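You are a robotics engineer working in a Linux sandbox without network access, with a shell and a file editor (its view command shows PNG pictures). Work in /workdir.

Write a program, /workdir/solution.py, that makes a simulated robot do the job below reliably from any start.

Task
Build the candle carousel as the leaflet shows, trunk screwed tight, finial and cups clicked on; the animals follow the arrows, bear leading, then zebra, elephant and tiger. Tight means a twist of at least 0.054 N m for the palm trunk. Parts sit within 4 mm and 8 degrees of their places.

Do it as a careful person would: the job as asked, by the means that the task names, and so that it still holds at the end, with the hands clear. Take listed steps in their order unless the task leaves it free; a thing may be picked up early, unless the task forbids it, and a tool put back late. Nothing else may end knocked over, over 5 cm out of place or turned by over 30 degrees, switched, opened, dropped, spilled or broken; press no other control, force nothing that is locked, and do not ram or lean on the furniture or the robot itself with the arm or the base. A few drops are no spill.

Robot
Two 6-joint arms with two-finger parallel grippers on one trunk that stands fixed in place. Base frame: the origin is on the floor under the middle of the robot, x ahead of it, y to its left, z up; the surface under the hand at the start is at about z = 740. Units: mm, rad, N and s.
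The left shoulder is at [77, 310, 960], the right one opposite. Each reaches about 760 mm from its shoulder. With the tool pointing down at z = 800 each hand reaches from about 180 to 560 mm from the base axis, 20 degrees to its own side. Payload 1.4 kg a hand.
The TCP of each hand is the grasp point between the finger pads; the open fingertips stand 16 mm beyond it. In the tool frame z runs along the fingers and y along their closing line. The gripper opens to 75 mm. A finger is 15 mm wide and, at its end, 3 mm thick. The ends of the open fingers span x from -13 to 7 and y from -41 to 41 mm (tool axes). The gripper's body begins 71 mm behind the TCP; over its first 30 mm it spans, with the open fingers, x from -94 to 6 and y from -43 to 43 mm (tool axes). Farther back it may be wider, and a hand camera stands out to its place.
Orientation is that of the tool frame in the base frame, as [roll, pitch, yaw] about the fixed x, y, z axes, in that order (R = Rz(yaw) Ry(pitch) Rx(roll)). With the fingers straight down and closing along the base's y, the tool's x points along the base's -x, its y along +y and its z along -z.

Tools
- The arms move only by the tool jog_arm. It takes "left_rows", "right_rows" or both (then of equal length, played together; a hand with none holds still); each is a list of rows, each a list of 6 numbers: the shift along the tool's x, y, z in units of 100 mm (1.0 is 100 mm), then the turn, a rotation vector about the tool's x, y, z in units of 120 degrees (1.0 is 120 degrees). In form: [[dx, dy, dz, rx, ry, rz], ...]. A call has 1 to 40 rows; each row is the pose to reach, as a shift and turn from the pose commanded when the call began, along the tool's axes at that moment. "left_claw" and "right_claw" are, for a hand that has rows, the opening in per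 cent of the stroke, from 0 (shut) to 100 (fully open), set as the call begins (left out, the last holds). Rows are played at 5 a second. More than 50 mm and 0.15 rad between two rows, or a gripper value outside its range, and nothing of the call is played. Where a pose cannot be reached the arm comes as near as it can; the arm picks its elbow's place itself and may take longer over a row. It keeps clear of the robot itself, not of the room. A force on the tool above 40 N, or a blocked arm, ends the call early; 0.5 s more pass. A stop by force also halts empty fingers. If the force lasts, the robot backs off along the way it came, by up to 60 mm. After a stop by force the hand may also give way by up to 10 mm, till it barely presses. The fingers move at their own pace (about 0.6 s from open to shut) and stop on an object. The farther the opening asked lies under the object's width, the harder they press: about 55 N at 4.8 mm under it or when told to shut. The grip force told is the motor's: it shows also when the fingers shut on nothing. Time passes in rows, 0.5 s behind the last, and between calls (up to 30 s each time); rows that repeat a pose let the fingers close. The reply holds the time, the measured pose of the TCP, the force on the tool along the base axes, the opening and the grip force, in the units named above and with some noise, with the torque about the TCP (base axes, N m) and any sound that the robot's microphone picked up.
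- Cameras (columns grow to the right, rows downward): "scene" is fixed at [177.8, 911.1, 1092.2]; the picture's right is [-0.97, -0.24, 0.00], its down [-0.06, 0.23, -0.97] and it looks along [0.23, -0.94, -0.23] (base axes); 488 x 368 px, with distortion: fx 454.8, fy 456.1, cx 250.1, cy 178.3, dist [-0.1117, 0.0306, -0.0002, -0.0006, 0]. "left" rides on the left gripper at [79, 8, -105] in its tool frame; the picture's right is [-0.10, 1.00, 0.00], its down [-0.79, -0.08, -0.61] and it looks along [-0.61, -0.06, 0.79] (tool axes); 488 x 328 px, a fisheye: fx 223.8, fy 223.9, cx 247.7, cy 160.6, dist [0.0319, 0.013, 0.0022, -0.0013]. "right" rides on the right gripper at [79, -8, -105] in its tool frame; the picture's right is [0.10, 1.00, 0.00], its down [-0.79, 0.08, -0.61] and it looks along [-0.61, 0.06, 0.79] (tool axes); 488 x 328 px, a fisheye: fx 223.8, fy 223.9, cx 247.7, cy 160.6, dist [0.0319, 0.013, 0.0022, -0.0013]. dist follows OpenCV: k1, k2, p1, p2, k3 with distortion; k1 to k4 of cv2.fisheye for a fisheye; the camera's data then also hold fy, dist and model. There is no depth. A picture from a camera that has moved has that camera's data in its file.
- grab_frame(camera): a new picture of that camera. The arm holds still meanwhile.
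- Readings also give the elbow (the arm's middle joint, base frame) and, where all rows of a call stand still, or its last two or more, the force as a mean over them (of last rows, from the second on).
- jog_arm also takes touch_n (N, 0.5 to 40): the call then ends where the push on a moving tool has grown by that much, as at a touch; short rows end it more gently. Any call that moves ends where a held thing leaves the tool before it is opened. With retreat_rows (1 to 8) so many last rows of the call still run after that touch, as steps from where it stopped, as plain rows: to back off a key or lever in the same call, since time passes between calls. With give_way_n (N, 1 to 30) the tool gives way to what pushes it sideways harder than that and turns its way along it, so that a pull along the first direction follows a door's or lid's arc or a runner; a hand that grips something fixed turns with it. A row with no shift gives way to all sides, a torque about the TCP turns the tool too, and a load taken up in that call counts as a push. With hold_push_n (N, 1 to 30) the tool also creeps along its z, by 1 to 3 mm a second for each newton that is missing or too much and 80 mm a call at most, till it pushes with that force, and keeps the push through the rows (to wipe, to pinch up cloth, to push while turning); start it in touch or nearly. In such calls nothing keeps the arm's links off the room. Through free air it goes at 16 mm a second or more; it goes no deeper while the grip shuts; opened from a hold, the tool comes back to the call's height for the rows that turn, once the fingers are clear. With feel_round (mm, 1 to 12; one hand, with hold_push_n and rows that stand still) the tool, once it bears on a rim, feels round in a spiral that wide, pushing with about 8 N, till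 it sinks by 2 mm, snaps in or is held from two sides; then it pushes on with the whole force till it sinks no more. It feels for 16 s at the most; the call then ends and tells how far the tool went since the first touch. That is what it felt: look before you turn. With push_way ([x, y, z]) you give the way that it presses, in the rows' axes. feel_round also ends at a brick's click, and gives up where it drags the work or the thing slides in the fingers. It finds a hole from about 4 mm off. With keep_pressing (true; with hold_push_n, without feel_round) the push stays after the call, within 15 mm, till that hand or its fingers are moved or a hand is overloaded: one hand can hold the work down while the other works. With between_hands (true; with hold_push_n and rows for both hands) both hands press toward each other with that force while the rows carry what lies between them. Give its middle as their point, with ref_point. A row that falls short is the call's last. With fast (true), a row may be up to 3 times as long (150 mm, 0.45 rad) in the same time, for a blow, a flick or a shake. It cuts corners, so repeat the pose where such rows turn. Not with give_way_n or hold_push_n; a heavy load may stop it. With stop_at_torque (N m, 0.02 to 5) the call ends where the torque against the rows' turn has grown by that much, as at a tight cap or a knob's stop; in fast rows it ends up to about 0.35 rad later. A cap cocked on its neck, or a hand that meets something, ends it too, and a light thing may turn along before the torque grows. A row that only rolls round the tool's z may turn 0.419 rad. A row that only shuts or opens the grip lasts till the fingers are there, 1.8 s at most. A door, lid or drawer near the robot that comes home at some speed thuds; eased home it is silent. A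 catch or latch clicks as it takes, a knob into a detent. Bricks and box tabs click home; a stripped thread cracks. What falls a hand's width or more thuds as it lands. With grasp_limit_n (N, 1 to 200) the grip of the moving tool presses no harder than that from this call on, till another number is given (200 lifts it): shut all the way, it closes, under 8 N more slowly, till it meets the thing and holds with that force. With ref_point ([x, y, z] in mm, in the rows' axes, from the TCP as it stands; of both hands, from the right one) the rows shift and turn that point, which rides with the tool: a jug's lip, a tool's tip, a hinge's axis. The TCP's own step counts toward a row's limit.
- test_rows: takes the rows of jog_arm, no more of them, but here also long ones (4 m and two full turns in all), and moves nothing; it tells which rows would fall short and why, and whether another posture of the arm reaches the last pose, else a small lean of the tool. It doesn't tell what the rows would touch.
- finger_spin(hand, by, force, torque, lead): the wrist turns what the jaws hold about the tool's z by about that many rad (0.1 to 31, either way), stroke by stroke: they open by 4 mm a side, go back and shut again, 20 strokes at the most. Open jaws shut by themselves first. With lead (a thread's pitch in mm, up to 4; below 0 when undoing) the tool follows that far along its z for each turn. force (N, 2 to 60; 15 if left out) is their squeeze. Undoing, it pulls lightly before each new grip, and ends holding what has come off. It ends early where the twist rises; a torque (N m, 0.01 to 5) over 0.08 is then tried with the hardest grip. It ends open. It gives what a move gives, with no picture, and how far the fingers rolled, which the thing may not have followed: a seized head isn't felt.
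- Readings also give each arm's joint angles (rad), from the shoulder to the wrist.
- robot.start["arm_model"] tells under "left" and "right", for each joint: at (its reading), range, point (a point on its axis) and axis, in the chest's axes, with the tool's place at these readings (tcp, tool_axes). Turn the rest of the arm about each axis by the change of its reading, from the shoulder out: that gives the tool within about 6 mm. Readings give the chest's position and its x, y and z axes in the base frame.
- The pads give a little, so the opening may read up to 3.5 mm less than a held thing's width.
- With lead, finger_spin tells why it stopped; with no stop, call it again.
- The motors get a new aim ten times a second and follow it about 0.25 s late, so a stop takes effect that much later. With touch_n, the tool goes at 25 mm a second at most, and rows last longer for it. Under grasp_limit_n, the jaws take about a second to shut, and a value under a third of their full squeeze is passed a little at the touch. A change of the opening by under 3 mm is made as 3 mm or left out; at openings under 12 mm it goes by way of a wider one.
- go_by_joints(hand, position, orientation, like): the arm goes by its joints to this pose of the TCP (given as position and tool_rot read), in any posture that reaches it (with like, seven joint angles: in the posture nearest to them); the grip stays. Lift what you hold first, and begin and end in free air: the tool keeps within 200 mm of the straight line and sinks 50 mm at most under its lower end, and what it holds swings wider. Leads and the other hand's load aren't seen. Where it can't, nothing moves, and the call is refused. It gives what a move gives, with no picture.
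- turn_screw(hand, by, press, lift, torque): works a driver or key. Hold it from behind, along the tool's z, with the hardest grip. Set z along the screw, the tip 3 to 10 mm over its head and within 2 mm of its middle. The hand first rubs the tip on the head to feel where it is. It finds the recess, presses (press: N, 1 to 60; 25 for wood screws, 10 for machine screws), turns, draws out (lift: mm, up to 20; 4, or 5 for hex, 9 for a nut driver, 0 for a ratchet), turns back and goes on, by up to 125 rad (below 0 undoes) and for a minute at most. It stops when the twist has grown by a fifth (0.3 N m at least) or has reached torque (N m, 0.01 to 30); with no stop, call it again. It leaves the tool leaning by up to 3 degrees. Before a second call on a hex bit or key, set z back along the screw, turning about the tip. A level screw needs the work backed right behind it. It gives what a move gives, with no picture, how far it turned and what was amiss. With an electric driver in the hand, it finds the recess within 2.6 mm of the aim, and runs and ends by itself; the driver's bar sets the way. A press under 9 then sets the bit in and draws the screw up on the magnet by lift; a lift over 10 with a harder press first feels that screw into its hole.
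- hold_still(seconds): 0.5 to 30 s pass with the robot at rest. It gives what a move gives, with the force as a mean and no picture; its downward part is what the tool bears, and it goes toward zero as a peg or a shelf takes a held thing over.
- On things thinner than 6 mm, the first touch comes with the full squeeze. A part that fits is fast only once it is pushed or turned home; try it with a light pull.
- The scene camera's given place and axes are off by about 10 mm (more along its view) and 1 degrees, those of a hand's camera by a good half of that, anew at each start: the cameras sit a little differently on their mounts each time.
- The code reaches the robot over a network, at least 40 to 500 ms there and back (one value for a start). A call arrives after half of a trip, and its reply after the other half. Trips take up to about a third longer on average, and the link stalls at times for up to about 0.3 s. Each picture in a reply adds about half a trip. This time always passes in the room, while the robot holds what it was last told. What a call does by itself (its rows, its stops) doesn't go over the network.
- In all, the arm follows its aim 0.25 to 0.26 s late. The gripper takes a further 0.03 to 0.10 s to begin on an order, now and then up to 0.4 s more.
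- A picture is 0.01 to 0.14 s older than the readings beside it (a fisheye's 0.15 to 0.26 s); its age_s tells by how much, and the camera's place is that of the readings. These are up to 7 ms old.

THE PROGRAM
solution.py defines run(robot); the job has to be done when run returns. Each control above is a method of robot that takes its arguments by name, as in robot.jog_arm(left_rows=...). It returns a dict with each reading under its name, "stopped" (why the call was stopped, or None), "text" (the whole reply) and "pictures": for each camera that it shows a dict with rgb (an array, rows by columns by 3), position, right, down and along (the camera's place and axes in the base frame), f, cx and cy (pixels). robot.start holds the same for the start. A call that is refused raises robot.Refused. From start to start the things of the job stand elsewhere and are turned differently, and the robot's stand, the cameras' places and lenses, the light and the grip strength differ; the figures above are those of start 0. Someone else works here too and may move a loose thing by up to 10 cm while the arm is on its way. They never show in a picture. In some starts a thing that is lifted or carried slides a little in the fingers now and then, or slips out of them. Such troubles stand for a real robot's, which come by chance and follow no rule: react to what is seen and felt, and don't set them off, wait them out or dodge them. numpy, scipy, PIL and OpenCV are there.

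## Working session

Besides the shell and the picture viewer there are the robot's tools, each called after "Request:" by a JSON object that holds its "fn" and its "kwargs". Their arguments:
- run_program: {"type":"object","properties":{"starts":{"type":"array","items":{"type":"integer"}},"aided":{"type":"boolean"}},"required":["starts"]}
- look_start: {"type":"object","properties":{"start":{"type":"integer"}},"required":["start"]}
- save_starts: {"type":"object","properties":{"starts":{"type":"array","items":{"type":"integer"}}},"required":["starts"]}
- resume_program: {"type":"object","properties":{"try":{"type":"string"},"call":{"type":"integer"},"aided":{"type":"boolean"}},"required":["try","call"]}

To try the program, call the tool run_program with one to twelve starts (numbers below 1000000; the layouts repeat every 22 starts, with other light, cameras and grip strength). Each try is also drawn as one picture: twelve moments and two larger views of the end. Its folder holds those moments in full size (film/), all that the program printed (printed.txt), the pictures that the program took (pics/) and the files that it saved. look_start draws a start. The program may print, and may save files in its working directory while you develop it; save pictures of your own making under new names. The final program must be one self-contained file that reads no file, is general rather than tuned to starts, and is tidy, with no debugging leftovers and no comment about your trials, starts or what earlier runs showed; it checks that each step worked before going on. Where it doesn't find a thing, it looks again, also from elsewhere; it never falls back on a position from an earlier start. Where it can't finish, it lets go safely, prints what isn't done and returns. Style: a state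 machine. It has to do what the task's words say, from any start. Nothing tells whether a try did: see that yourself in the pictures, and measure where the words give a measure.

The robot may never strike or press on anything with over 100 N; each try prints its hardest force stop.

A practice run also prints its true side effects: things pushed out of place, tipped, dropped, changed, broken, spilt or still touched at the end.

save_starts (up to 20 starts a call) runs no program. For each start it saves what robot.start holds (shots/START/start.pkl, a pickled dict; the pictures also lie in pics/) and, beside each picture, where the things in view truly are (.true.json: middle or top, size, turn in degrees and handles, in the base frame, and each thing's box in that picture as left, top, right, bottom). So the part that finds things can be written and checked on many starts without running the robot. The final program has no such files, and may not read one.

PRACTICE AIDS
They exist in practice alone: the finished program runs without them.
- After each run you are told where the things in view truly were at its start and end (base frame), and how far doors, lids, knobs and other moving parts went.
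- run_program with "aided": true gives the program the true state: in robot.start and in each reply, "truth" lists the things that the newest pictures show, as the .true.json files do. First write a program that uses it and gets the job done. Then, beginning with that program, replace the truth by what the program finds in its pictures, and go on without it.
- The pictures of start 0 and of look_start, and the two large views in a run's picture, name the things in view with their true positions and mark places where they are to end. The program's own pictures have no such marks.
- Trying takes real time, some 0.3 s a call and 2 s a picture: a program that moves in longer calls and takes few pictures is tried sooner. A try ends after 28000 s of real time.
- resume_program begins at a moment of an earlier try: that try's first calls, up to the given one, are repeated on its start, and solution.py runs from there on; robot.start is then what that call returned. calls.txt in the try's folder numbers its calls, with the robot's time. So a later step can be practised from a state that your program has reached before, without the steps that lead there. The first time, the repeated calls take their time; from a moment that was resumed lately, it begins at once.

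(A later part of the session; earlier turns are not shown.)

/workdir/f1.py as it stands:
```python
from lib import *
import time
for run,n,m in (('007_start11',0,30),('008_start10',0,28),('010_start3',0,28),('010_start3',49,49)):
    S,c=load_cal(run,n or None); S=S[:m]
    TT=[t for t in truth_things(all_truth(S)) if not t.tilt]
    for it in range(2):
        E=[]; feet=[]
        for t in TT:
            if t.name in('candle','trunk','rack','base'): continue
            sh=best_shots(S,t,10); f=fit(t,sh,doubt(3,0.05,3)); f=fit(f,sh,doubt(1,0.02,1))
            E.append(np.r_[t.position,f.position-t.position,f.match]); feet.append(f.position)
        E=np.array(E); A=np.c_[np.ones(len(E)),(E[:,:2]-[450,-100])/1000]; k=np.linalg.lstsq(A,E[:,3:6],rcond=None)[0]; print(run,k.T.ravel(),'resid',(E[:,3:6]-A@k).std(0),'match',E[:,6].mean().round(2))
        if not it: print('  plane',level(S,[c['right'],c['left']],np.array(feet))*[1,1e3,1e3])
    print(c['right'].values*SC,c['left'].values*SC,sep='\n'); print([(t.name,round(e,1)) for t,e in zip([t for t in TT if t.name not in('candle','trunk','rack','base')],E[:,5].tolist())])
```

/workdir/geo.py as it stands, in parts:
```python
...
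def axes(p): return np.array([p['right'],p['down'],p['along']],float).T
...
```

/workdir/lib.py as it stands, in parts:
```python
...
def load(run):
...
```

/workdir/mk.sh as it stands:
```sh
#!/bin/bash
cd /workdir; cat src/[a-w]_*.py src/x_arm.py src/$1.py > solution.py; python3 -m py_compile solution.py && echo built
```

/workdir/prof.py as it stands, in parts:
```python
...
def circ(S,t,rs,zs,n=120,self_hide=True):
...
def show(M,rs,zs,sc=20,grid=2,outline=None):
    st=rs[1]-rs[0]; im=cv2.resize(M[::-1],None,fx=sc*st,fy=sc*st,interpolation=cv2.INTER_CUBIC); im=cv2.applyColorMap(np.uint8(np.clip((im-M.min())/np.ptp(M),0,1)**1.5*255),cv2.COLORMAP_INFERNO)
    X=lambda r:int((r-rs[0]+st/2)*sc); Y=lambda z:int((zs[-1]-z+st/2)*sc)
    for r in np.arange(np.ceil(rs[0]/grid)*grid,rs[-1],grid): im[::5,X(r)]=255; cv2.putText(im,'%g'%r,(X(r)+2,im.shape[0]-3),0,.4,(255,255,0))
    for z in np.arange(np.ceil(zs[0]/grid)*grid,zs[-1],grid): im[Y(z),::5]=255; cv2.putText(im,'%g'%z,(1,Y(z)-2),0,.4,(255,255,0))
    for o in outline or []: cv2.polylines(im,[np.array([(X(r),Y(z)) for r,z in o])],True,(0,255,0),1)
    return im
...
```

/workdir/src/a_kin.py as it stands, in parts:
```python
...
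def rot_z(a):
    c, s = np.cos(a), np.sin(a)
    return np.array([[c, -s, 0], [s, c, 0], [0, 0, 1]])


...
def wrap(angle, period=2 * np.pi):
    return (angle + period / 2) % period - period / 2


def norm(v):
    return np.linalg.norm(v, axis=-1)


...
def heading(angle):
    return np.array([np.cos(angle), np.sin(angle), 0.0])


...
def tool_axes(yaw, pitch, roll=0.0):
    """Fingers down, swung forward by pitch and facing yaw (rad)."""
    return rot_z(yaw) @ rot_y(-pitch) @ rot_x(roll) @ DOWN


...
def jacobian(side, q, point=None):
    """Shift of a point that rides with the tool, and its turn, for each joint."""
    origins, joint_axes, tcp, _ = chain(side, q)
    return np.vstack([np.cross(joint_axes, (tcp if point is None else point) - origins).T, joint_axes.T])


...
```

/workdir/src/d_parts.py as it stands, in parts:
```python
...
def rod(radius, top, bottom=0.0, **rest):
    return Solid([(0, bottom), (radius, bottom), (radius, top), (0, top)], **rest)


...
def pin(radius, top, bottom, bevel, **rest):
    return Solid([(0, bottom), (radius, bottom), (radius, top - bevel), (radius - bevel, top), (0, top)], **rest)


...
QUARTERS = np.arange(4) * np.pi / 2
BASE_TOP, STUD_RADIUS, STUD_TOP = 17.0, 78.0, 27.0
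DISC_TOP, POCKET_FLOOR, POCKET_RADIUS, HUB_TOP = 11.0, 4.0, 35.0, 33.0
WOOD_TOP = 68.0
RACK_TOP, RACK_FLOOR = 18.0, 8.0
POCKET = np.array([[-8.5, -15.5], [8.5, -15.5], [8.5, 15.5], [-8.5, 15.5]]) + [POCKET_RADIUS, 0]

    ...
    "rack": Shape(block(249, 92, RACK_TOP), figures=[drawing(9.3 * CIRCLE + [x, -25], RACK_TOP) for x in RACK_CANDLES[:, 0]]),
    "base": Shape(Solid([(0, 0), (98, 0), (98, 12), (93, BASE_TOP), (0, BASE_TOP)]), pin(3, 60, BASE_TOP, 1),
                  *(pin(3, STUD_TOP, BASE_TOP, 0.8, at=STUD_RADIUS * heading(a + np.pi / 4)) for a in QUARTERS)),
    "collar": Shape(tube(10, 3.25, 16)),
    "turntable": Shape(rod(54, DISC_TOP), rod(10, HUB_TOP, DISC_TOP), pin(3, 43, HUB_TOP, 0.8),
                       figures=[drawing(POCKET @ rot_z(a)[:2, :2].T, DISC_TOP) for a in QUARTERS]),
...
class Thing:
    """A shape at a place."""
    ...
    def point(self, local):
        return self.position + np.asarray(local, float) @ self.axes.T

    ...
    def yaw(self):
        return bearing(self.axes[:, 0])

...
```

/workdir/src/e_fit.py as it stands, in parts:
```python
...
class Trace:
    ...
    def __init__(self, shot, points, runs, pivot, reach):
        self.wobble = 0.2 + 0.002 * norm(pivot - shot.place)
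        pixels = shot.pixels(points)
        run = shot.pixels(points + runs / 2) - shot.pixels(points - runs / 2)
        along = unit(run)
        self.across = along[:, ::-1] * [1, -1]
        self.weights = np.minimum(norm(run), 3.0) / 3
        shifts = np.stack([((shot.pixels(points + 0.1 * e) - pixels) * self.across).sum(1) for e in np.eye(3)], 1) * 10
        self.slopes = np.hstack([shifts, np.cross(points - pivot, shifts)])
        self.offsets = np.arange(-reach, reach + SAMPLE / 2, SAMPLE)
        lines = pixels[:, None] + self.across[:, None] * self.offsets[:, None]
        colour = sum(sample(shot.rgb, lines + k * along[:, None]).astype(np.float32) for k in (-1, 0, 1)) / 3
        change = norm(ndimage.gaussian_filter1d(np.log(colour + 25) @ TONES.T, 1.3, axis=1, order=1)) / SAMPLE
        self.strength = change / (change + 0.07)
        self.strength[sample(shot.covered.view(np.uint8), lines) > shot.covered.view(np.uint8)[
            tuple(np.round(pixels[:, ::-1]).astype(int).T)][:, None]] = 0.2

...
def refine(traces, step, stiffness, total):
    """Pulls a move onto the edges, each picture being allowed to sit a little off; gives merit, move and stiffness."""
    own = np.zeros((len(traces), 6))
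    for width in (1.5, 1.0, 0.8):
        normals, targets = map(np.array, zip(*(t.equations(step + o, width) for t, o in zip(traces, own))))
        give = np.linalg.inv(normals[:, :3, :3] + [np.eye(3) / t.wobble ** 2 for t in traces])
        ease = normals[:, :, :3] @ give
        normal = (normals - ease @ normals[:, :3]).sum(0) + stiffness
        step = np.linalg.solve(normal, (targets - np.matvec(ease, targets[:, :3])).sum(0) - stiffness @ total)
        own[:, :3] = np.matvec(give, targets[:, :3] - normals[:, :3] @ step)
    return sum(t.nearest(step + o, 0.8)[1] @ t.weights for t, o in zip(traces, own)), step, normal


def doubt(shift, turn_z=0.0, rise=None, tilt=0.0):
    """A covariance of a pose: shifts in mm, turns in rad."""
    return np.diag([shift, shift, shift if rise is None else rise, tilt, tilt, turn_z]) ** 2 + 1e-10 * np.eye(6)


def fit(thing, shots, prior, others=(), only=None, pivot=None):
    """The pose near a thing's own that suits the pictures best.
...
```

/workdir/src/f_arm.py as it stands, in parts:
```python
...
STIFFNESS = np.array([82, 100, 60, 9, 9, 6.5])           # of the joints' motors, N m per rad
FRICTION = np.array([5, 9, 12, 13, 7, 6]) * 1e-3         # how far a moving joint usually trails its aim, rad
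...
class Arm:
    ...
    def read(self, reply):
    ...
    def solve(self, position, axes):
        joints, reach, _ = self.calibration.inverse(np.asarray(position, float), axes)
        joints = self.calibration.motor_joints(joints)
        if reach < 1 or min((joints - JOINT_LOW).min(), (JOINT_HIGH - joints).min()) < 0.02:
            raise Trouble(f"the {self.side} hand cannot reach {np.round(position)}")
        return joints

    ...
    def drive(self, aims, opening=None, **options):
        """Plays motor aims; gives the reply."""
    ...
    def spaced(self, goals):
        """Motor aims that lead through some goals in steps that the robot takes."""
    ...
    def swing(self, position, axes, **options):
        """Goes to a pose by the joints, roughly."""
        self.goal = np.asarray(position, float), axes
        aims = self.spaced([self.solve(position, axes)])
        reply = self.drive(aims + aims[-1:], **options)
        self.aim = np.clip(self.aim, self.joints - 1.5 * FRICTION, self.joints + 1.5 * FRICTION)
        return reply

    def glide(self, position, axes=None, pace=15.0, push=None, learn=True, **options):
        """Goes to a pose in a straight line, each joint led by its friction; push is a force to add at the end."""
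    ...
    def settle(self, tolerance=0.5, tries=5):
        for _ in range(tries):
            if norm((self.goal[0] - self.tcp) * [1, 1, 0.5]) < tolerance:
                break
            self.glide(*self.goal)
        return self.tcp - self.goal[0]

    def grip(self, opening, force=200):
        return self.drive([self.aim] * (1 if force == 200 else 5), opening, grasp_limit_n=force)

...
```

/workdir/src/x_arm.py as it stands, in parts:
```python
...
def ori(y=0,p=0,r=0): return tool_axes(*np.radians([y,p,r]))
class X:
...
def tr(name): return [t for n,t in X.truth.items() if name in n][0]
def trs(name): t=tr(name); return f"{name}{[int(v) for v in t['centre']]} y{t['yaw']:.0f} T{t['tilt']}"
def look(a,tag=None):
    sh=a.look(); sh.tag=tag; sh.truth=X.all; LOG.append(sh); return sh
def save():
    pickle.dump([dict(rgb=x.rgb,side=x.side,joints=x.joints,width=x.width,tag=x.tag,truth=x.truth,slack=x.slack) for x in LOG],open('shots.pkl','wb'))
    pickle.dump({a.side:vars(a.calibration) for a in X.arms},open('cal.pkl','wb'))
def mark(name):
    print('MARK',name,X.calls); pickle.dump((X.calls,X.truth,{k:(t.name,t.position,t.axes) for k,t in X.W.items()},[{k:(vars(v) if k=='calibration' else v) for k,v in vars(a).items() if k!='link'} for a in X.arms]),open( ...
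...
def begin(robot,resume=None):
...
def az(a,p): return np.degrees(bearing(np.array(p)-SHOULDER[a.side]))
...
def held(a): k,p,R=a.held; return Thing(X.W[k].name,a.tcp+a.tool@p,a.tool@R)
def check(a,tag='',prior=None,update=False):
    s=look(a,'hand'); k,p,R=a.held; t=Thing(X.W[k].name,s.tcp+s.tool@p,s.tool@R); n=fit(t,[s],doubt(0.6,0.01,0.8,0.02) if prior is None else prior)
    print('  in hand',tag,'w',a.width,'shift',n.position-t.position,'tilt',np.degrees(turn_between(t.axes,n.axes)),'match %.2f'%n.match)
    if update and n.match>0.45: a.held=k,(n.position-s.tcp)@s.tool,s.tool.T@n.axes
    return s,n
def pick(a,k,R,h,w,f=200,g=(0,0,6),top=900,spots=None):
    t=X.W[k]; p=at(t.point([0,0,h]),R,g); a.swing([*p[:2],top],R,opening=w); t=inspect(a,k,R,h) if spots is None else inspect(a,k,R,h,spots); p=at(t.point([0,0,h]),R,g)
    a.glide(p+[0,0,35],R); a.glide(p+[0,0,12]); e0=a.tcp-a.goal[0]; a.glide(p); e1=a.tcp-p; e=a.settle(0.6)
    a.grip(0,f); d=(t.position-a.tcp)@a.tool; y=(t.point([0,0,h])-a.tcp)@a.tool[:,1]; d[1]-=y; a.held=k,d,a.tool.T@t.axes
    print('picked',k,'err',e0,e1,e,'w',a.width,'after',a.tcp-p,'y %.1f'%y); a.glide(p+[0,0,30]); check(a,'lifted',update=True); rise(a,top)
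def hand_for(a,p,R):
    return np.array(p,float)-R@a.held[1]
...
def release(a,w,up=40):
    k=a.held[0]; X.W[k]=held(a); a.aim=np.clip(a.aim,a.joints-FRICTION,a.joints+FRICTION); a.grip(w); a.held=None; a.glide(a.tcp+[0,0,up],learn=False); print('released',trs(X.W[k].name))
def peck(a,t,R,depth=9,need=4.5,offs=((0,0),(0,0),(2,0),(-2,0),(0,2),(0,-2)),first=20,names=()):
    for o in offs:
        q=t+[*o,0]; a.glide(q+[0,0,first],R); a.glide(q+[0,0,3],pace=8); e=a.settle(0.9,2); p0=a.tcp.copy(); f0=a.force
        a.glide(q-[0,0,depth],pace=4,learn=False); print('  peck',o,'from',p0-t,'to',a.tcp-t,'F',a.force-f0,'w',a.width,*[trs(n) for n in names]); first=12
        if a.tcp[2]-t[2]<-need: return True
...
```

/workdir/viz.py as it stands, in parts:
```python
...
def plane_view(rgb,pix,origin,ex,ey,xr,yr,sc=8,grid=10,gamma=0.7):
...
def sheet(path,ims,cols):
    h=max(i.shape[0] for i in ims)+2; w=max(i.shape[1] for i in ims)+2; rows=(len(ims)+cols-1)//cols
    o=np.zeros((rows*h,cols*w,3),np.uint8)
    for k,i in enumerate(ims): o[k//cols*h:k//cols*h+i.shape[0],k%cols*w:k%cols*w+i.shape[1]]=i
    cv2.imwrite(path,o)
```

View /workdir/v/a.png

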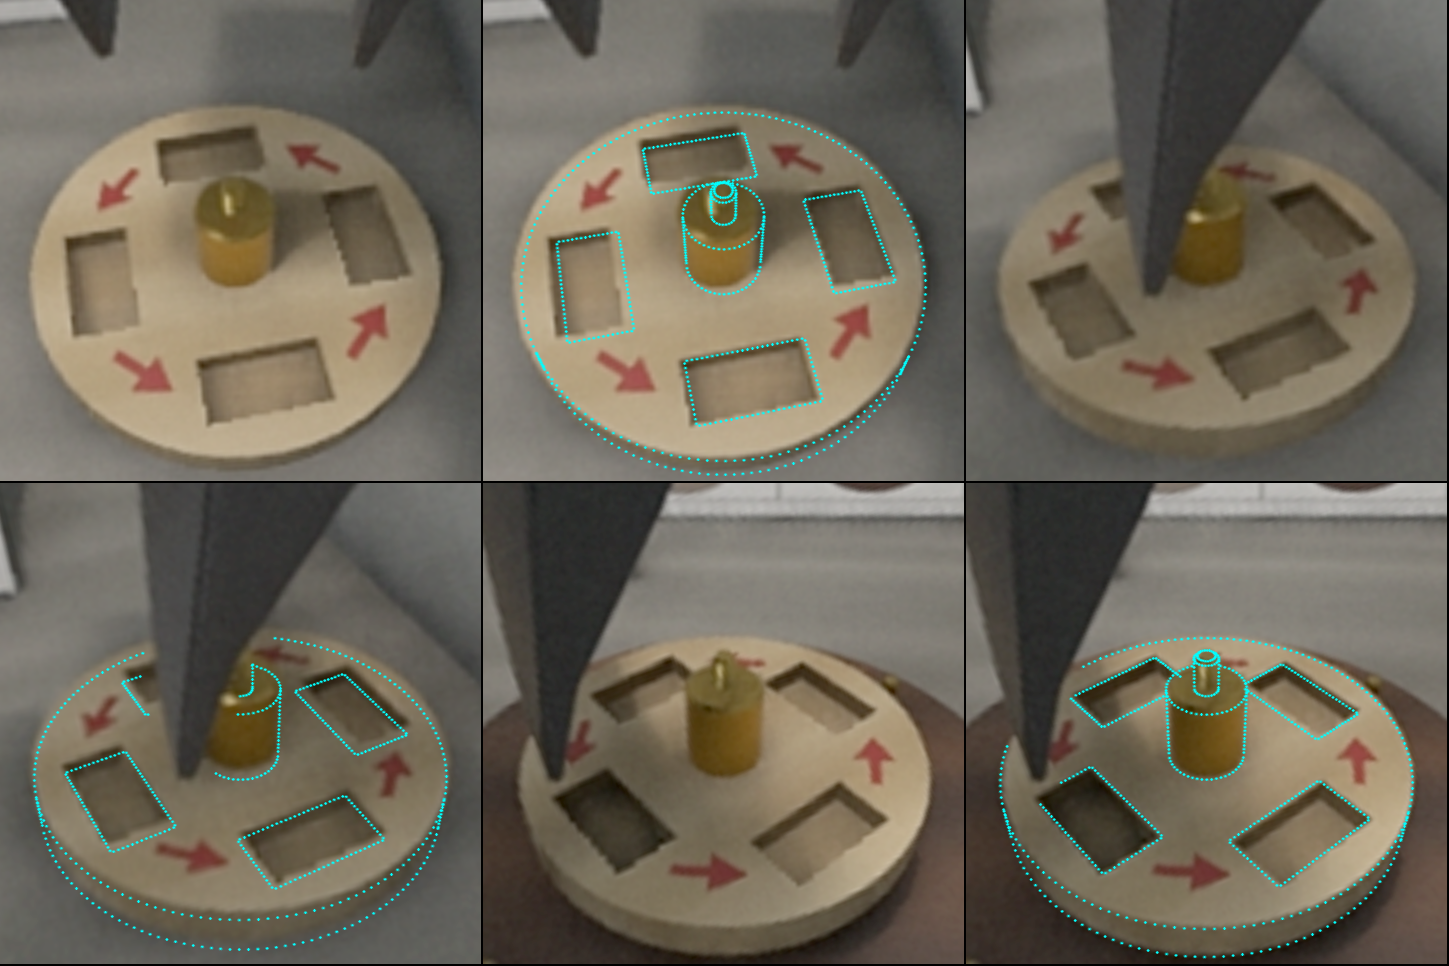

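```bash
cd /workdir && cat > f2.py <<'E'
from prof import *
S,c=load('015_start32'); B=[s for s in S if s.tag=='turntable']; C=[s for s in S if s.tag=='tt']
t=fit(Thing('turntable',[554.6,-384.2,742],rot_z(np.radians(95))),B,doubt(2,0.03,3)); print(t.position,t.match)
u=fit(Thing('turntable',[433,-114,774],rot_z(np.radians(131))),C,doubt(2,0.03,3)); print(u.position,u.match)
b=fit(Thing('base',[433,-114,740],rot_z(np.radians(-90))),C,doubt(2,0.03,3),[u]); print(b.position,b.match)
ims=[]
for x,sh in ((t,B),(u,C)):
    rs,zs=np.arange(48,60,.4),np.arange(-5,16,.4); ims.append(show(circ(sh,x,rs,zs),rs,zs,sc=16,outline=[x.shape.solids[0].outline]))
    rs,zs=np.arange(1,15,.4),np.arange(7,46,.4); ims.append(show(circ(sh,x,rs,zs,40),rs,zs,sc=16,outline=[k.outline for k in x.shape.solids[1:]]))
sheet('v/a.png',ims,4)
ims=[plane_view(s.rgb,s.pixels,u.point([0,0,11]),u.axes[:,0],u.axes[:,1],(-56,56),(-56,56),6,10) for s in (C[1],C[4])]; sheet('v/b.png',ims,2)
E
python3 f2.py
```

```text
[ 554.57 -384.19  743.4 ] 0.7807732146919384
[ 430.99 -114.78  776.07] 0.7649164242555796
[ 432.46 -114.6   740.54] 0.7512799635161236
```

View /workdir/v/a.png

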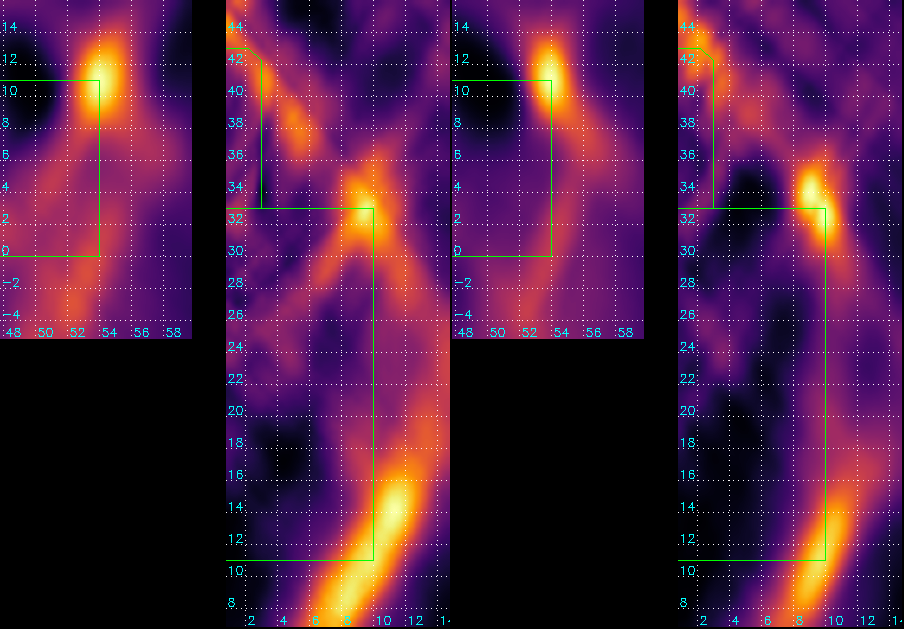

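View /workdir/v/b.png

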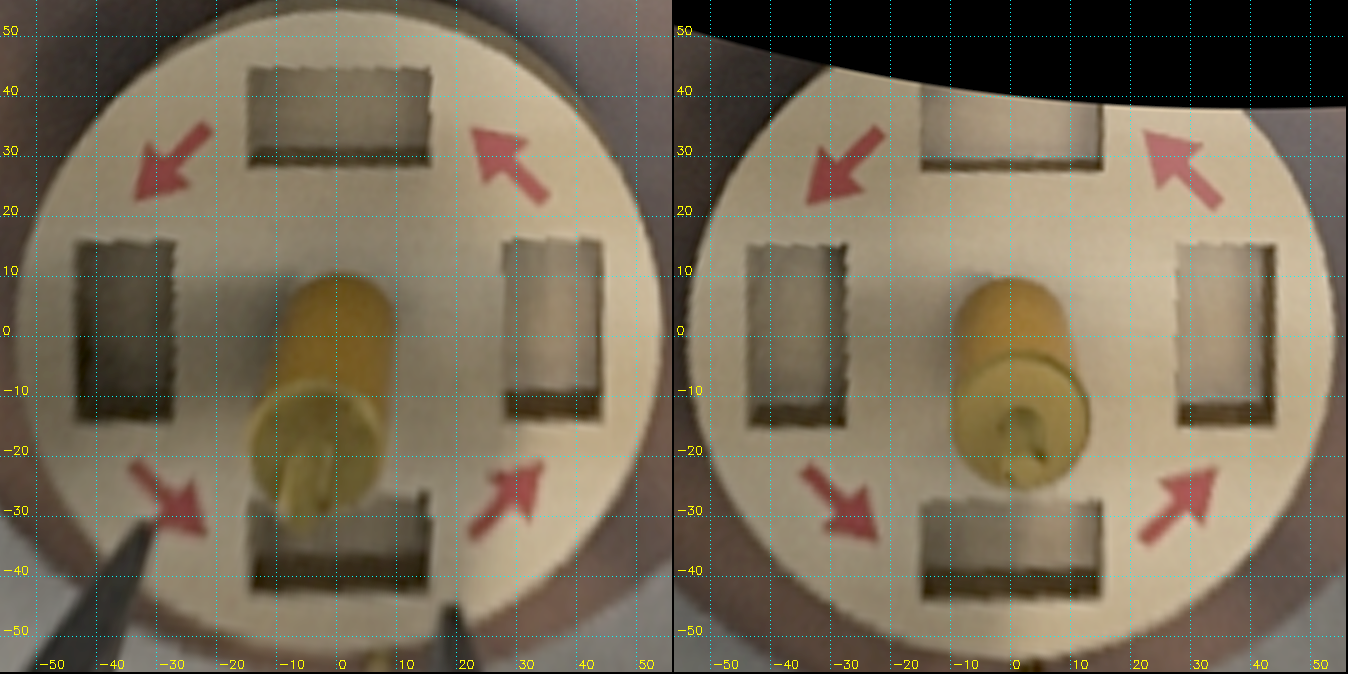

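```bash
cd /workdir && python3 - <<'E'
s=open('src/e_fit.py').read()
s=s.replace("        self.wobble = 0.2 + 0.002 * norm(pivot - shot.place)\n","        sight = points.mean(0) - shot.place\n        self.wobble = (0.2 + 0.002 * norm(sight)) ** 2 * np.eye(3) + 0.012 ** 2 * np.outer(sight, sight)\n")
s=s.replace("[np.eye(3) / t.wobble ** 2 for t in traces]","np.linalg.inv([t.wobble for t in traces])")
open('src/e_fit.py','w').write(s)
s=open('src/d_parts.py').read()
s=s.replace("11.0, 4.0, 35.0, 33.0","11.0, 4.0, 36.0, 33.5").replace("[[-8.5, -15.5], [8.5, -15.5], [8.5, 15.5], [-8.5, 15.5]]","[[-8.3, -15.3], [8.3, -15.3], [8.3, 15.3], [-8.3, 15.3]]").replace("17.0, 78.0, 27.0","18.0, 78.0, 27.0").replace("(98, 12), (93","(98, 13), (93").replace("rod(10, HUB_TOP, DISC_TOP)","pin(10, HUB_TOP, DISC_TOP, 0.6)")
open('src/d_parts.py','w').write(s)
E
sed -i '/^ims=\[\]/,$d' f2.py; python3 f2.py; python3 f1.py | grep -v '^\[ '
cat > src/x_e11.py <<'E'
def pocket(T,k,z=DISC_TOP): return Thing('bear',T.point(POCKET_RADIUS*heading(k*np.pi/2)+[0,0,z]),T.axes@rot_z((k+1)*np.pi/2))
def fit_tt(a,S,turn_z=0.1):
    T=X.W['turntable']; n=fit(T,S,doubt(1,turn_z,0.4),[X.W[k] for k in('bear','zebra','elephant','tiger')]+([held(a)] if a.held else [])); X.W['turntable']=n; print('tt',n.position,'%.1f'%np.degrees(n.yaw()),'%.2f'%n.match,trs('turntable')); return n
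def run(robot):
    try:
        a,b=begin(robot,'015_start32/tt_on'); W=X.W; B=W['base']; W['turntable']=Thing('turntable',[433,-114.3,774],rot_z(np.radians(131)))
        A=W['bear']; R=tool_axes(A.yaw(),np.radians(10)); pick(a,'bear',R,25,32,g=(0,0,5),top=860)
        S=[]; T=W['turntable']; P=pocket(T,2); print('pocket',P.position,np.degrees(P.yaw()))
        R=P.axes@a.held[2].T; t=hand_for(a,P.position,R)
        for d in ((0,0,60),(-40,40,50),(-40,-40,50)): a.swing(t+d,R); S.append(look(a,'tt'))
        T=fit_tt(a,S); mark('bear')
        for o,dy in [((0,0),0),((2,0),0),((-2,0),0),((0,2),0),((0,-2),0),((0,3.5),0),((0,0),4),((0,0),-7),((0,0),0)]:
            P=pocket(T,2); R=rot_z(np.radians(dy))@P.axes@a.held[2].T; t=hand_for(a,P.point([*o,0]),R); print(o,dy)
            peck(a,t,R,depth=10,offs=[(0,0)],names=['turntable','bear']); 
            a.glide(t+[0,0,25],learn=False); s,_=check(a); T=fit_tt(a,[s])
        P=pocket(T,2); R=P.axes@a.held[2].T; t=hand_for(a,P.position,R); peck(a,t,R,depth=10); release(a,24,50); look(a,'bear'); mark('bear_on')
    finally: save()
E
./mk.sh x_e11
```

```text
[ 555.3  -384.3   742.53] 0.8689105439163005
[ 431.08 -114.72  775.88] 0.8702232446078908
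[ 432.07 -114.84  740.36] 0.7399065123428239
007_start11 [ 0.89  3.02  0.57  0.58 -0.99 -0.73 -0.06 -3.99 -0.48] resid [0.52 0.29 0.94] match 0.72
  plane [-0.09 -4.86  0.26]
007_start11 [ 0.8   3.09  0.61  0.58 -0.92 -0.73  0.01  0.97 -0.83] resid [0.53 0.25 0.92] match 0.72
[('collar', -0.7), ('turntable', 1.4), ('tiger', 0.7), ('elephant', 0.9), ('zebra', 0.1), ('bear', 0.5), ('crown', -0.2), ('fan', -1.3), ('cup', -1.8), ('cup', -0.5)]
008_start10 [-0.52  2.73  0.75  0.46  0.86  0.35 -1.21 -3.7   1.58] resid [0.58 0.26 1.03] match 0.73
  plane [-1.31 -2.97  3.31]
008_start10 [-0.59  2.76  0.81  0.52  0.85  0.36  0.09 -0.69 -1.76] resid [0.59 0.28 1.04] match 0.73
[('collar', -0.4), ('turntable', 2.0), ('tiger', 0.5), ('elephant', -0.0), ('zebra', 1.7), ('bear', -0.1), ('crown', -0.5), ('fan', -0.0), ('cup', -1.9)]
010_start3 [ -3.23   2.62  -1.94   0.4    2.35   2.09  -2.63 -11.53   4.58] resid [0.25 0.47 0.85] match 0.81
  plane [ -2.43 -11.57   5.24]
010_start3 [-3.5   2.02 -1.98  0.54  2.79  2.16 -0.29  0.96 -0.52] resid [0.29 0.48 0.87] match 0.8
[('collar', -0.6), ('turntable', 0.2), ('tiger', -0.3), ('elephant', 0.6), ('zebra', 0.6), ('bear', 0.2), ('crown', -0.1), ('fan', -0.6), ('cup', -2.5)]
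010_start3 [ -2.33   2.76  -3.76   1.1    1.71   2.05  -2.5  -12.55   3.7 ] resid [0.23 0.4  0.31] match 0.78
  plane [ -2.51 -12.04   3.72]
010_start3 [-2.66  1.58 -3.67  1.2   1.95  2.02 -0.07 -0.31 -0.17] resid [0.27 0.39 0.29] match 0.78
[('collar', -0.4), ('turntable', -0.1), ('tiger', -0.1), ('elephant', 0.1), ('zebra', 0.4), ('bear', 0.3), ('crown', 0.3), ('fan', -0.4), ('cup', -0.2), ('cup', -0.4)]
built
```

Request:
{"fn": "resume_program", "kwargs": {"try": "015_start32", "call": 147, "aided": true}}

```text
start 32: the program ran to its end; ended at 248 s after 76 calls; force stops 0; side effects: none; picture: runs/016_start32/film.png
truly, at the start (base frame, mm): carousel base middle [433.0, -115.0, 770.0], turned -90.0 degrees; brass collar middle [355.0, -245.0, 748.0], turned 118.0 degrees; carousel turntable middle [556.0, -384.0, 761.0], turned 95.0 degrees; wooden tiger middle [368.0, 178.0, 758.0], turned 9.0 degrees; wooden elephant middle [629.0, 182.0, 760.0], turned 52.0 degrees; wooden zebra middle [260.0, -157.0, 763.0], turned 68.0 degrees; wooden bear middle [292.0, -47.0, 758.0], turned -60.0 degrees; palm crown middle [284.0, -294.0, 751.0], turned 97.0 degrees; carousel fan middle [407.0, -352.0, 754.0], turned 95.0 degrees; thin red candle middle [318.0, 106.0, 779.0], turned 84.0 degrees; thin red candle middle [368.0, 101.0, 779.0], turned 84.0 degrees; thin red candle middle [417.0, 96.0, 779.0], turned 84.0 degrees; thin red candle middle [467.0, 91.0, 779.0], turned 84.0 degrees; palm trunk middle [517.0, 36.0, 813.0], turned 84.0 degrees; brass finial middle [492.0, 175.0, 750.0], turned 9.0 degrees; candle cup middle [603.0, 104.0, 755.0], turned -146.0 degrees
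truly, at the end (base frame, mm): carousel base middle [433.0, -115.0, 770.0], turned -90.0 degrees; carousel turntable middle [433.0, -115.0, 795.0], turned 131.0 degrees; wooden tiger middle [368.0, 178.0, 758.0], turned 9.0 degrees; wooden elephant middle [629.0, 182.0, 760.0], turned 52.0 degrees; wooden zebra middle [260.0, -157.0, 763.0], turned 68.0 degrees; wooden bear middle [458.0, -140.0, 796.0], turned 41.0 degrees; palm crown middle [284.0, -294.0, 751.0], turned 97.0 degrees; carousel fan middle [407.0, -352.0, 754.0], turned 95.0 degrees; thin red candle middle [318.0, 106.0, 779.0], turned 84.0 degrees; thin red candle middle [368.0, 101.0, 779.0], turned 84.0 degrees; thin red candle middle [417.0, 96.0, 779.0], turned 84.0 degrees; thin red candle middle [467.0, 91.0, 779.0], turned 84.0 degrees; palm trunk middle [517.0, 36.0, 813.0], turned 84.0 degrees; brass finial middle [492.0, 175.0, 750.0], turned 9.0 degrees; candle cup middle [603.0, 104.0, 755.0], turned -146.0 degrees; candle cup middle [603.0, -56.0, 755.0], turned 127.0 degrees
(0, 0) from [-0.4 -0.4  2.4] to [-0.8 -0.5 -1.1] F [-0.4  0.6  4.9] w 11.6 turntable[433, -115, 796] y131 T2 bear[459, -139, 802] y40 T0
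  in hand  w 11.6 shift [-0.  -0.2 -0. ] tilt [-0.7 -0.1  0.1] match 0.71
tt [ 432.  -113.7  774.4] 131.7 0.86 turntable[433, -115, 795] y131 T0
(-2, 0) 0
  peck (0, 0) from [0.5 0.5 3.5] to [-0.1 -0.1 -7.7] F [ 0.2 -0.2  2.2] w 11.6 turntable[433, -115, 796] y130 T2 bear[457, -141, 795] y41 T1
  in hand  w 11.6 shift [ 0.3 -0.1 -0. ] tilt [-0.3 -0.8  0.2] match 0.71
tt [ 432.  -113.9  774.5] 129.8 0.86 turntable[433, -115, 795] y130 T0
(0, 2) 0
  peck (0, 0) from [-0.1  0.3  3.8] to [-0.5  0.1 -1.4] F [-1.1  0.   4.7] w 11.6 turntable[433, -115, 796] y130 T2 bear[456, -139, 802] y39 T0
  in hand  w 11.6 shift [ 0.4 -0.1 -0. ] tilt [-0.  -1.4  0.3] match 0.69
tt [ 432.2 -114.3  774.5] 130.0 0.86 turntable[433, -115, 795] y130 T0
(0, -2) 0
  peck (0, 0) from [0.7 0.3 4.3] to [ 0.7  0.5 -2.1] F [-0.7 -2.   3.8] w 11.6 turntable[433, -115, 796] y130 T2 bear[460, -142, 802] y39 T1
  in hand  w 11.6 shift [-0.2 -0.2 -0. ] tilt [-0.8  0.6  0.2] match 0.67
tt [ 432.2 -113.9  774.6] 129.9 0.87 turntable[433, -115, 795] y130 T0
(0, 3.5) 0
  peck (0, 0) from [ 0.3 -0.   3.3] to [-1.2  0.3 -1.9] F [-2.2 -2.3  6.3] w 11.6 turntable[433, -115, 796] y130 T2 bear[455, -138, 802] y39 T0
  in hand  w 11.6 shift [ 0.2 -0.3 -0. ] tilt [-0.8 -0.6  0.3] match 0.69
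tt [ 432.2 -114.   774.7] 130.1 0.84 turntable[433, -115, 795] y130 T0
(0, 0) 4
  peck (0, 0) from [-0.1 -0.1  3.6] to [ 1.1  0.3 -3.2] F [1.  0.  0.4] w 11.6 turntable[433, -115, 795] y133 T0 bear[459, -140, 800] y43 T1
  in hand  w 11.6 shift [ 0.1 -0.5  0. ] tilt [-1.4  0.   0.3] match 0.70
tt [ 432.6 -114.2  774.8] 131.7 0.84 turntable[433, -115, 795] y132 T0
(0, 0) -7
  peck (0, 0) from [ 0.  -0.2  4.1] to [-0.5 -0.4 -1.2] F [-0.2 -0.2  6.2] w 11.6 turntable[433, -115, 796] y131 T2 bear[458, -140, 802] y34 T0
  in hand  w 11.6 shift [-0.3 -0.3 -0. ] tilt [-1.2  0.9  0.1] match 0.71
tt [ 432.4 -114.3  774.8] 131.4 0.86 turntable[433, -115, 795] y131 T0
(0, 0) 0
  peck (0, 0) from [-0.4  0.5  3.6] to [-0.7  0.1 -7.6] F [-0.1 -1.1  1.8] w 11.6 turntable[433, -115, 796] y131 T2 bear[458, -140, 795] y41 T1
  in hand  w 11.6 shift [-0.1 -0.4  0. ] tilt [-1.3  0.3  0.1] match 0.70
tt [ 432.2 -114.2  774.9] 131.4 0.85 turntable[433, -115, 795] y131 T0
  peck (0, 0) from [ 0.2 -0.1  2.8] to [-0.5  0.4 -8.2] F [ 0.  -1.   4.1] w 11.6
released bear[458, -140, 796] y41 T0
MARK bear_on 223
```

```bash
cd /workdir && sed -n '1,3p' src/x_e11.py >> src/x_arm.py && cat >> src/x_arm.py <<'E'
def arc(a,centre,angle,dz=0,step=0.1,**kw):
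    p0,R0=a.goal; n=int(np.ceil(abs(angle)/step)); P=[(centre+rot_z(angle*k/n)@(p0-centre)+[0,0,dz*k/n],rot_z(angle*k/n)@R0) for k in range(1,n+1)]
    qs=np.array([a.solve(*x) for x in P]); way=np.sign(np.diff(np.vstack([a.joints,qs]),axis=0)); qs=qs+way*FRICTION*0.6; a.goal=P[-1]
    aims=a.spaced(qs); return a.drive(aims+aims[-1:],**kw)
E
cat > src/x_e12.py <<'E'
def run(robot):
    try:
        a,b=begin(robot,'016_start32/bear_on'); W=X.W; T=W['turntable']; K=W['trunk']
        a.swing([400,-100,940],ori(20,30)); R=ori(az(a,K.position)-10,32); pick(a,'trunk',R,52,45,g=(0,0,3),top=920,spots=((-40,0,90),(-70,50,40),(-70,-50,40)))
        R=ori(az(a,T.position)+55,32); t=hand_for(a,T.point([0,0,43]),R); S=[]
        for d in ((0,0,50),(40,-40,50)): a.swing(t+d,R); S.append(look(a,'tt'))
        T=fit_tt(a,S,0.02); check(a,update=True); mark('trunk')
        for o in [(2,0),(0,-2),(0,0)]:
            t=hand_for(a,T.point([0,0,43]),R); peck(a,t,R,depth=12,offs=[o],names=['trunk','turntable'])
        mark('trunk_on'); look(a,'screw')
        a.goal=t-[0,0,10],R
        for i in range(3):
            arc(a,T.position,np.radians(-35)); print(a.tcp-t,a.force,a.moment*10,trs('trunk'),trs('turntable'))
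        look(a,'screw'); print(trs('trunk'),trs('turntable')); mark('stroke')
    finally: save()
E
./mk.sh x_e12
```

```text
built
```

Request:
{"fn": "resume_program", "kwargs": {"try": "016_start32", "call": 223, "aided": true}}

```text
start 32: the program ran to its end; ended at 289 s after 36 calls; force stops 0; side effects: carousel trunk is still touched; picture: runs/017_start32/film.png
truly, at the start (base frame, mm): carousel base middle [433.0, -115.0, 770.0], turned -90.0 degrees; brass collar middle [355.0, -245.0, 748.0], turned 118.0 degrees; carousel turntable middle [556.0, -384.0, 761.0], turned 95.0 degrees; wooden tiger middle [368.0, 178.0, 758.0], turned 9.0 degrees; wooden elephant middle [629.0, 182.0, 760.0], turned 52.0 degrees; wooden zebra middle [260.0, -157.0, 763.0], turned 68.0 degrees; wooden bear middle [292.0, -47.0, 758.0], turned -60.0 degrees; palm crown middle [284.0, -294.0, 751.0], turned 97.0 degrees; carousel fan middle [407.0, -352.0, 754.0], turned 95.0 degrees; thin red candle middle [318.0, 106.0, 779.0], turned 84.0 degrees; thin red candle middle [368.0, 101.0, 779.0], turned 84.0 degrees; thin red candle middle [417.0, 96.0, 779.0], turned 84.0 degrees; thin red candle middle [467.0, 91.0, 779.0], turned 84.0 degrees; palm trunk middle [517.0, 36.0, 813.0], turned 84.0 degrees; brass finial middle [492.0, 175.0, 750.0], turned 9.0 degrees; candle cup middle [603.0, 104.0, 755.0], turned -146.0 degrees
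truly, at the end (base frame, mm): carousel base middle [433.0, -115.0, 770.0], turned -90.0 degrees; carousel turntable middle [433.0, -115.0, 796.0], turned 126.0 degrees; wooden tiger middle [368.0, 178.0, 758.0], turned 9.0 degrees; wooden elephant middle [629.0, 182.0, 760.0], turned 52.0 degrees; wooden zebra middle [260.0, -157.0, 763.0], turned 68.0 degrees; wooden bear middle [457.0, -143.0, 795.0], turned 36.0 degrees; palm crown middle [284.0, -294.0, 751.0], turned 97.0 degrees; carousel fan middle [407.0, -352.0, 754.0], turned 95.0 degrees; thin red candle middle [318.0, 106.0, 779.0], turned 84.0 degrees; thin red candle middle [368.0, 101.0, 779.0], turned 84.0 degrees; thin red candle middle [417.0, 96.0, 779.0], turned 84.0 degrees; thin red candle middle [467.0, 91.0, 779.0], turned 84.0 degrees; palm trunk middle [435.0, -116.0, 877.0], turned 42.0 degrees; brass finial middle [492.0, 175.0, 750.0], turned 9.0 degrees; candle cup middle [603.0, 104.0, 755.0], turned -146.0 degrees; candle cup middle [603.0, -56.0, 755.0], turned 127.0 degrees
inspect trunk [518.5  37.6 748.3] moved [1.9 0.9 0.2] match 0.78 yaw 83.1 trunk[517, 36, 813] y84 T0
picked trunk err [-0.4  0.1 -1.2] [-0.1  0.2  0.3] [-0.1  0.2  0.3] w 16.7 after [0.9 0.8 0.7] y -0.3
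  in hand lifted w 16.7 shift [-0.9 -0.9  1.2] tilt [-1.2  0.8  0. ] match 0.67
tt [ 432.2 -115.1  774.8] 131.2 0.85 turntable[433, -115, 795] y131 T0
  in hand  w 16.7 shift [-0.6 -1.4  0.2] tilt [-1.3  0.3 -0. ] match 0.68
MARK trunk 243
  peck (2, 0) from [ 1.7 -0.5  1.7] to [ 0.7  0.2 -3.8] F [-0.7 -2.4  6.1] w 16.7 trunk[434, -113, 877] y147 T1 turntable[433, -115, 796] y131 T1
  peck (0, -2) from [-0.  -1.4  1.8] to [ 0.1 -0.8 -4.3] F [-1.2 -0.6  6.5] w 16.7 trunk[433, -114, 877] y147 T1 turntable[433, -115, 796] y131 T1
  peck (0, 0) from [ 0.3 -0.3  3.6] to [ 0.3  0.1 -4.1] F [ 0.3 -2.4  7.8] w 16.7 trunk[433, -113, 877] y146 T1 turntable[433, -115, 796] y131 T1
MARK trunk_on 254
[ 1.8 -0.9 -3.6] [-2.5 -1.2  3.4] [-0.6  1.3  0.2] trunk[434, -114, 877] y111 T1 turntable[433, -115, 796] y130 T1
[ 2.9 -2.  -3.5] [-1.8 -1.1  2.9] [0.  0.3 0.2] trunk[435, -115, 877] y77 T1 turntable[433, -115, 796] y128 T1
[ 2.3 -3.7 -4.2] [-1.1 -0.4  2.2] [-0.2  0.4  0.2] trunk[435, -116, 877] y42 T2 turntable[433, -115, 796] y126 T1
trunk[435, -116, 877] y42 T2 turntable[433, -115, 796] y126 T1
MARK stroke 259
```

```bash
cd /workdir && cat > src/x_e13.py <<'E'
def run(robot):
    try:
        a,b=begin(robot,'017_start32/stroke'); W=X.W; T=W['turntable']; c=T.position
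        R0=ori(az(a,T.position)+55,32); z=a.tcp[2]+0.5
        for i in range(10):
            a.grip(32); a.goal=a.tcp.copy(),a.goal[1]; p=c+rot_z(np.radians(-105))@(hand_for(a,c,R0)-c); a.goal=np.r_[p[:2],z],a.goal[1]
            arc(a,c,np.radians(105),step=0.13); a.settle(1,2); print(i,'open',trs('trunk'),trs('turntable')); a.grip(0)
            arc(a,c,np.radians(-105),dz=-1); print('   ',a.tcp-a.goal[0],a.force,a.moment*10,a.width,trs('trunk'),tr('trunk')['foot_top_z'],trs('turntable'))
            mark('s%d'%i)
        look(a,'screw')
    finally: save()
E
./mk.sh x_e13
```

```text
built
```

Request:
{"fn": "resume_program", "kwargs": {"try": "017_start32", "call": 259, "aided": true}}

```text
start 32: the program ran to its end; ended at 397 s after 46 calls; force stops 0; side effects: carousel trunk is still touched; picture: runs/018_start32/film.png
truly, at the start (base frame, mm): carousel base middle [433.0, -115.0, 770.0], turned -90.0 degrees; brass collar middle [355.0, -245.0, 748.0], turned 118.0 degrees; carousel turntable middle [556.0, -384.0, 761.0], turned 95.0 degrees; wooden tiger middle [368.0, 178.0, 758.0], turned 9.0 degrees; wooden elephant middle [629.0, 182.0, 760.0], turned 52.0 degrees; wooden zebra middle [260.0, -157.0, 763.0], turned 68.0 degrees; wooden bear middle [292.0, -47.0, 758.0], turned -60.0 degrees; palm crown middle [284.0, -294.0, 751.0], turned 97.0 degrees; carousel fan middle [407.0, -352.0, 754.0], turned 95.0 degrees; thin red candle middle [318.0, 106.0, 779.0], turned 84.0 degrees; thin red candle middle [368.0, 101.0, 779.0], turned 84.0 degrees; thin red candle middle [417.0, 96.0, 779.0], turned 84.0 degrees; thin red candle middle [467.0, 91.0, 779.0], turned 84.0 degrees; palm trunk middle [517.0, 36.0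, 813.0], turned 84.0 degrees; brass finial middle [492.0, 175.0, 750.0], turned 9.0 degrees; candle cup middle [603.0, 104.0, 755.0], turned -146.0 degrees
truly, at the end (base frame, mm): carousel base middle [433.0, -115.0, 770.0], turned -90.0 degrees; carousel turntable middle [433.0, -115.0, 796.0], turned -71.0 degrees; wooden tiger middle [368.0, 178.0, 758.0], turned 9.0 degrees; wooden elephant middle [629.0, 182.0, 760.0], turned 52.0 degrees; wooden zebra middle [260.0, -157.0, 763.0], turned 68.0 degrees; wooden bear middle [420.0, -82.0, 797.0], turned -161.0 degrees; palm crown middle [284.0, -294.0, 751.0], turned 97.0 degrees; carousel fan middle [407.0, -352.0, 754.0], turned 95.0 degrees; thin red candle middle [318.0, 106.0, 779.0], turned 84.0 degrees; thin red candle middle [368.0, 101.0, 779.0], turned 84.0 degrees; thin red candle middle [417.0, 96.0, 779.0], turned 84.0 degrees; thin red candle middle [467.0, 91.0, 779.0], turned 84.0 degrees; palm trunk middle [434.0, -116.0, 876.0], turned 76.0 degrees; brass finial middle [492.0, 175.0, 750.0], turned 9.0 degrees; candle cup middle [603.0, 104.0, 755.0], turned -146.0 degrees; candle cup middle [603.0, -56.0, 755.0], turned 127.0 degrees
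0 open trunk[433, -115, 877] y42 T0 turntable[433, -115, 795] y127 T0
    [ 1.4 -0.1  2.1] [-0.1 -0.8 -0.6] [0.5 0.2 0. ] 16.7 trunk[434, -116, 877] y-63 T1 [812.0, 942.0] turntable[433, -115, 796] y64 T1
MARK s0 263
1 open trunk[433, -115, 877] y-62 T0 turntable[433, -115, 795] y65 T0
    [1.1 0.3 1.9] [-2.6 -1.   0.3] [ 0.3 -0.2  0. ] 16.7 trunk[434, -115, 877] y-167 T0 [812.0, 942.0] turntable[433, -115, 796] y-4 T0
MARK s1 267
2 open trunk[433, -115, 877] y-166 T0 turntable[433, -115, 795] y-3 T0
    [-0.5 -0.1  0.9] [-2.2 -1.4  0.1] [ 0.3 -0.4  0.4] 16.7 trunk[434, -116, 876] y89 T1 [811.0, 942.0] turntable[433, -115, 796] y-39 T1
MARK s2 272
3 open trunk[433, -115, 876] y89 T0 turntable[433, -115, 795] y-39 T0
    [1.  0.5 1.4] [-0.9 -0.5  0.9] [0.  0.  0.1] 16.7 trunk[434, -115, 876] y-15 T1 [811.0, 941.0] turntable[433, -115, 796] y-108 T1
MARK s3 276
4 open trunk[433, -115, 876] y-15 T0 turntable[433, -115, 795] y-108 T0
    [ 0.  -1.5  2.6] [ 0.  -0.5  1.2] [-0.2  0.  -0.3] 16.7 trunk[434, -116, 876] y-119 T1 [811.0, 941.0] turntable[433, -115, 796] y-113 T1
MARK s4 281
5 open trunk[433, -115, 876] y-119 T0 turntable[433, -115, 795] y-113 T0
    [ 0.3 -0.   2.2] [-0.7 -1.8  0.6] [0.1 0.  0.1] 16.7 trunk[434, -116, 876] y136 T1 [811.0, 941.0] turntable[433, -115, 796] y-161 T1
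MARK s5 287
6 open trunk[433, -115, 876] y137 T0 turntable[433, -115, 795] y-161 T0
    [-0.1  0.6  2.1] [-0.6 -1.2  0.5] [0.2 0.1 0.5] 16.3 trunk[434, -116, 876] y32 T1 [811.0, 941.0] turntable[433, -115, 796] y145 T1
MARK s6 292
7 open trunk[433, -115, 876] y32 T0 turntable[433, -115, 795] y145 T0
    [ 1.5 -1.4  1.2] [1.3 1.5 0.5] [ 0.  -0.3 -0.2] 16.7 trunk[434, -116, 876] y-74 T1 [811.0, 941.0] turntable[433, -115, 796] y57 T1
MARK s7 296
8 open trunk[433, -115, 876] y-74 T0 turntable[433, -115, 795] y56 T0
    [0.3 0.2 1. ] [-1.2 -1.3 -0.1] [0.2 0.4 0.4] 16.7 trunk[434, -116, 876] y-179 T1 [810.0, 941.0] turntable[433, -115, 796] y-6 T1
MARK s8 300
9 open trunk[433, -115, 876] y-179 T0 turntable[433, -115, 795] y-6 T0
    [ 0.4 -0.3  1.3] [-0.3 -0.1 -0.1] [0.  0.1 0.2] 16.7 trunk[434, -116, 876] y76 T1 [810.0, 941.0] turntable[433, -115, 796] y-71 T1
MARK s9 304
```

```bash
cd /workdir && python3 - <<'E'
s=open('src/x_arm.py').read()
s=s.replace("def arc(a,centre,angle,dz=0,step=0.1,**kw):","def give(a,q,F): return jacobian(a.side,q)[:3].T@np.array([0,0,-F])/1000/STIFFNESS\ndef arc(a,centre,angle,dz=0,step=0.1,F=0,**kw):").replace("qs=qs+way*FRICTION*0.6; a.goal=P[-1]","qs=qs+way*FRICTION*0.6+[give(a,q,F) for q in qs]; a.goal=P[-1]\n    if F: qs=[a.aim+give(a,a.joints,F)*k for k in(.3,.6,1)]+list(qs)")
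s+='''
def relax(a): a.drive(a.spaced([a.joints+(a.aim-a.joints)*k for k in (.6,.3,0,0)]))
'''
open('src/x_arm.py','w').write(s)
E
cat > src/x_e14.py <<'E'
def run(robot):
    try:
        a,b=begin(robot,'018_start32/s9'); W=X.W; T=W['turntable']; c=T.position
        R0=ori(az(a,T.position)+55,32); z=a.tcp[2]
        for i,F in enumerate([4,4,8,8,8,8,8,8,8,8,8,8,8,8]):
            a.grip(32); a.goal=a.tcp.copy(),a.goal[1]; p=c+rot_z(np.radians(-105))@(hand_for(a,c,R0)-c); a.goal=np.r_[p[:2],z],a.goal[1]
            arc(a,c,np.radians(105),step=0.13); a.settle(1,1); a.grip(0); a.goal=np.r_[a.goal[0][:2],a.tcp[2]],a.goal[1]; y0=tr('trunk')['yaw'],tr('turntable')['yaw']
            arc(a,c,np.radians(-105),F=F); print(i,F,a.tcp-a.goal[0],a.force,a.moment*10,trs('trunk'),tr('trunk')['foot_top_z'],'turned',wrap(tr('trunk')['yaw']-y0[0],360),wrap(tr('turntable')['yaw']-y0[1],360),trs('base')); relax(a)
            mark('t%d'%i)
        look(a,'screw')
    finally: save()
E
./mk.sh x_e14
```

```text
built
```

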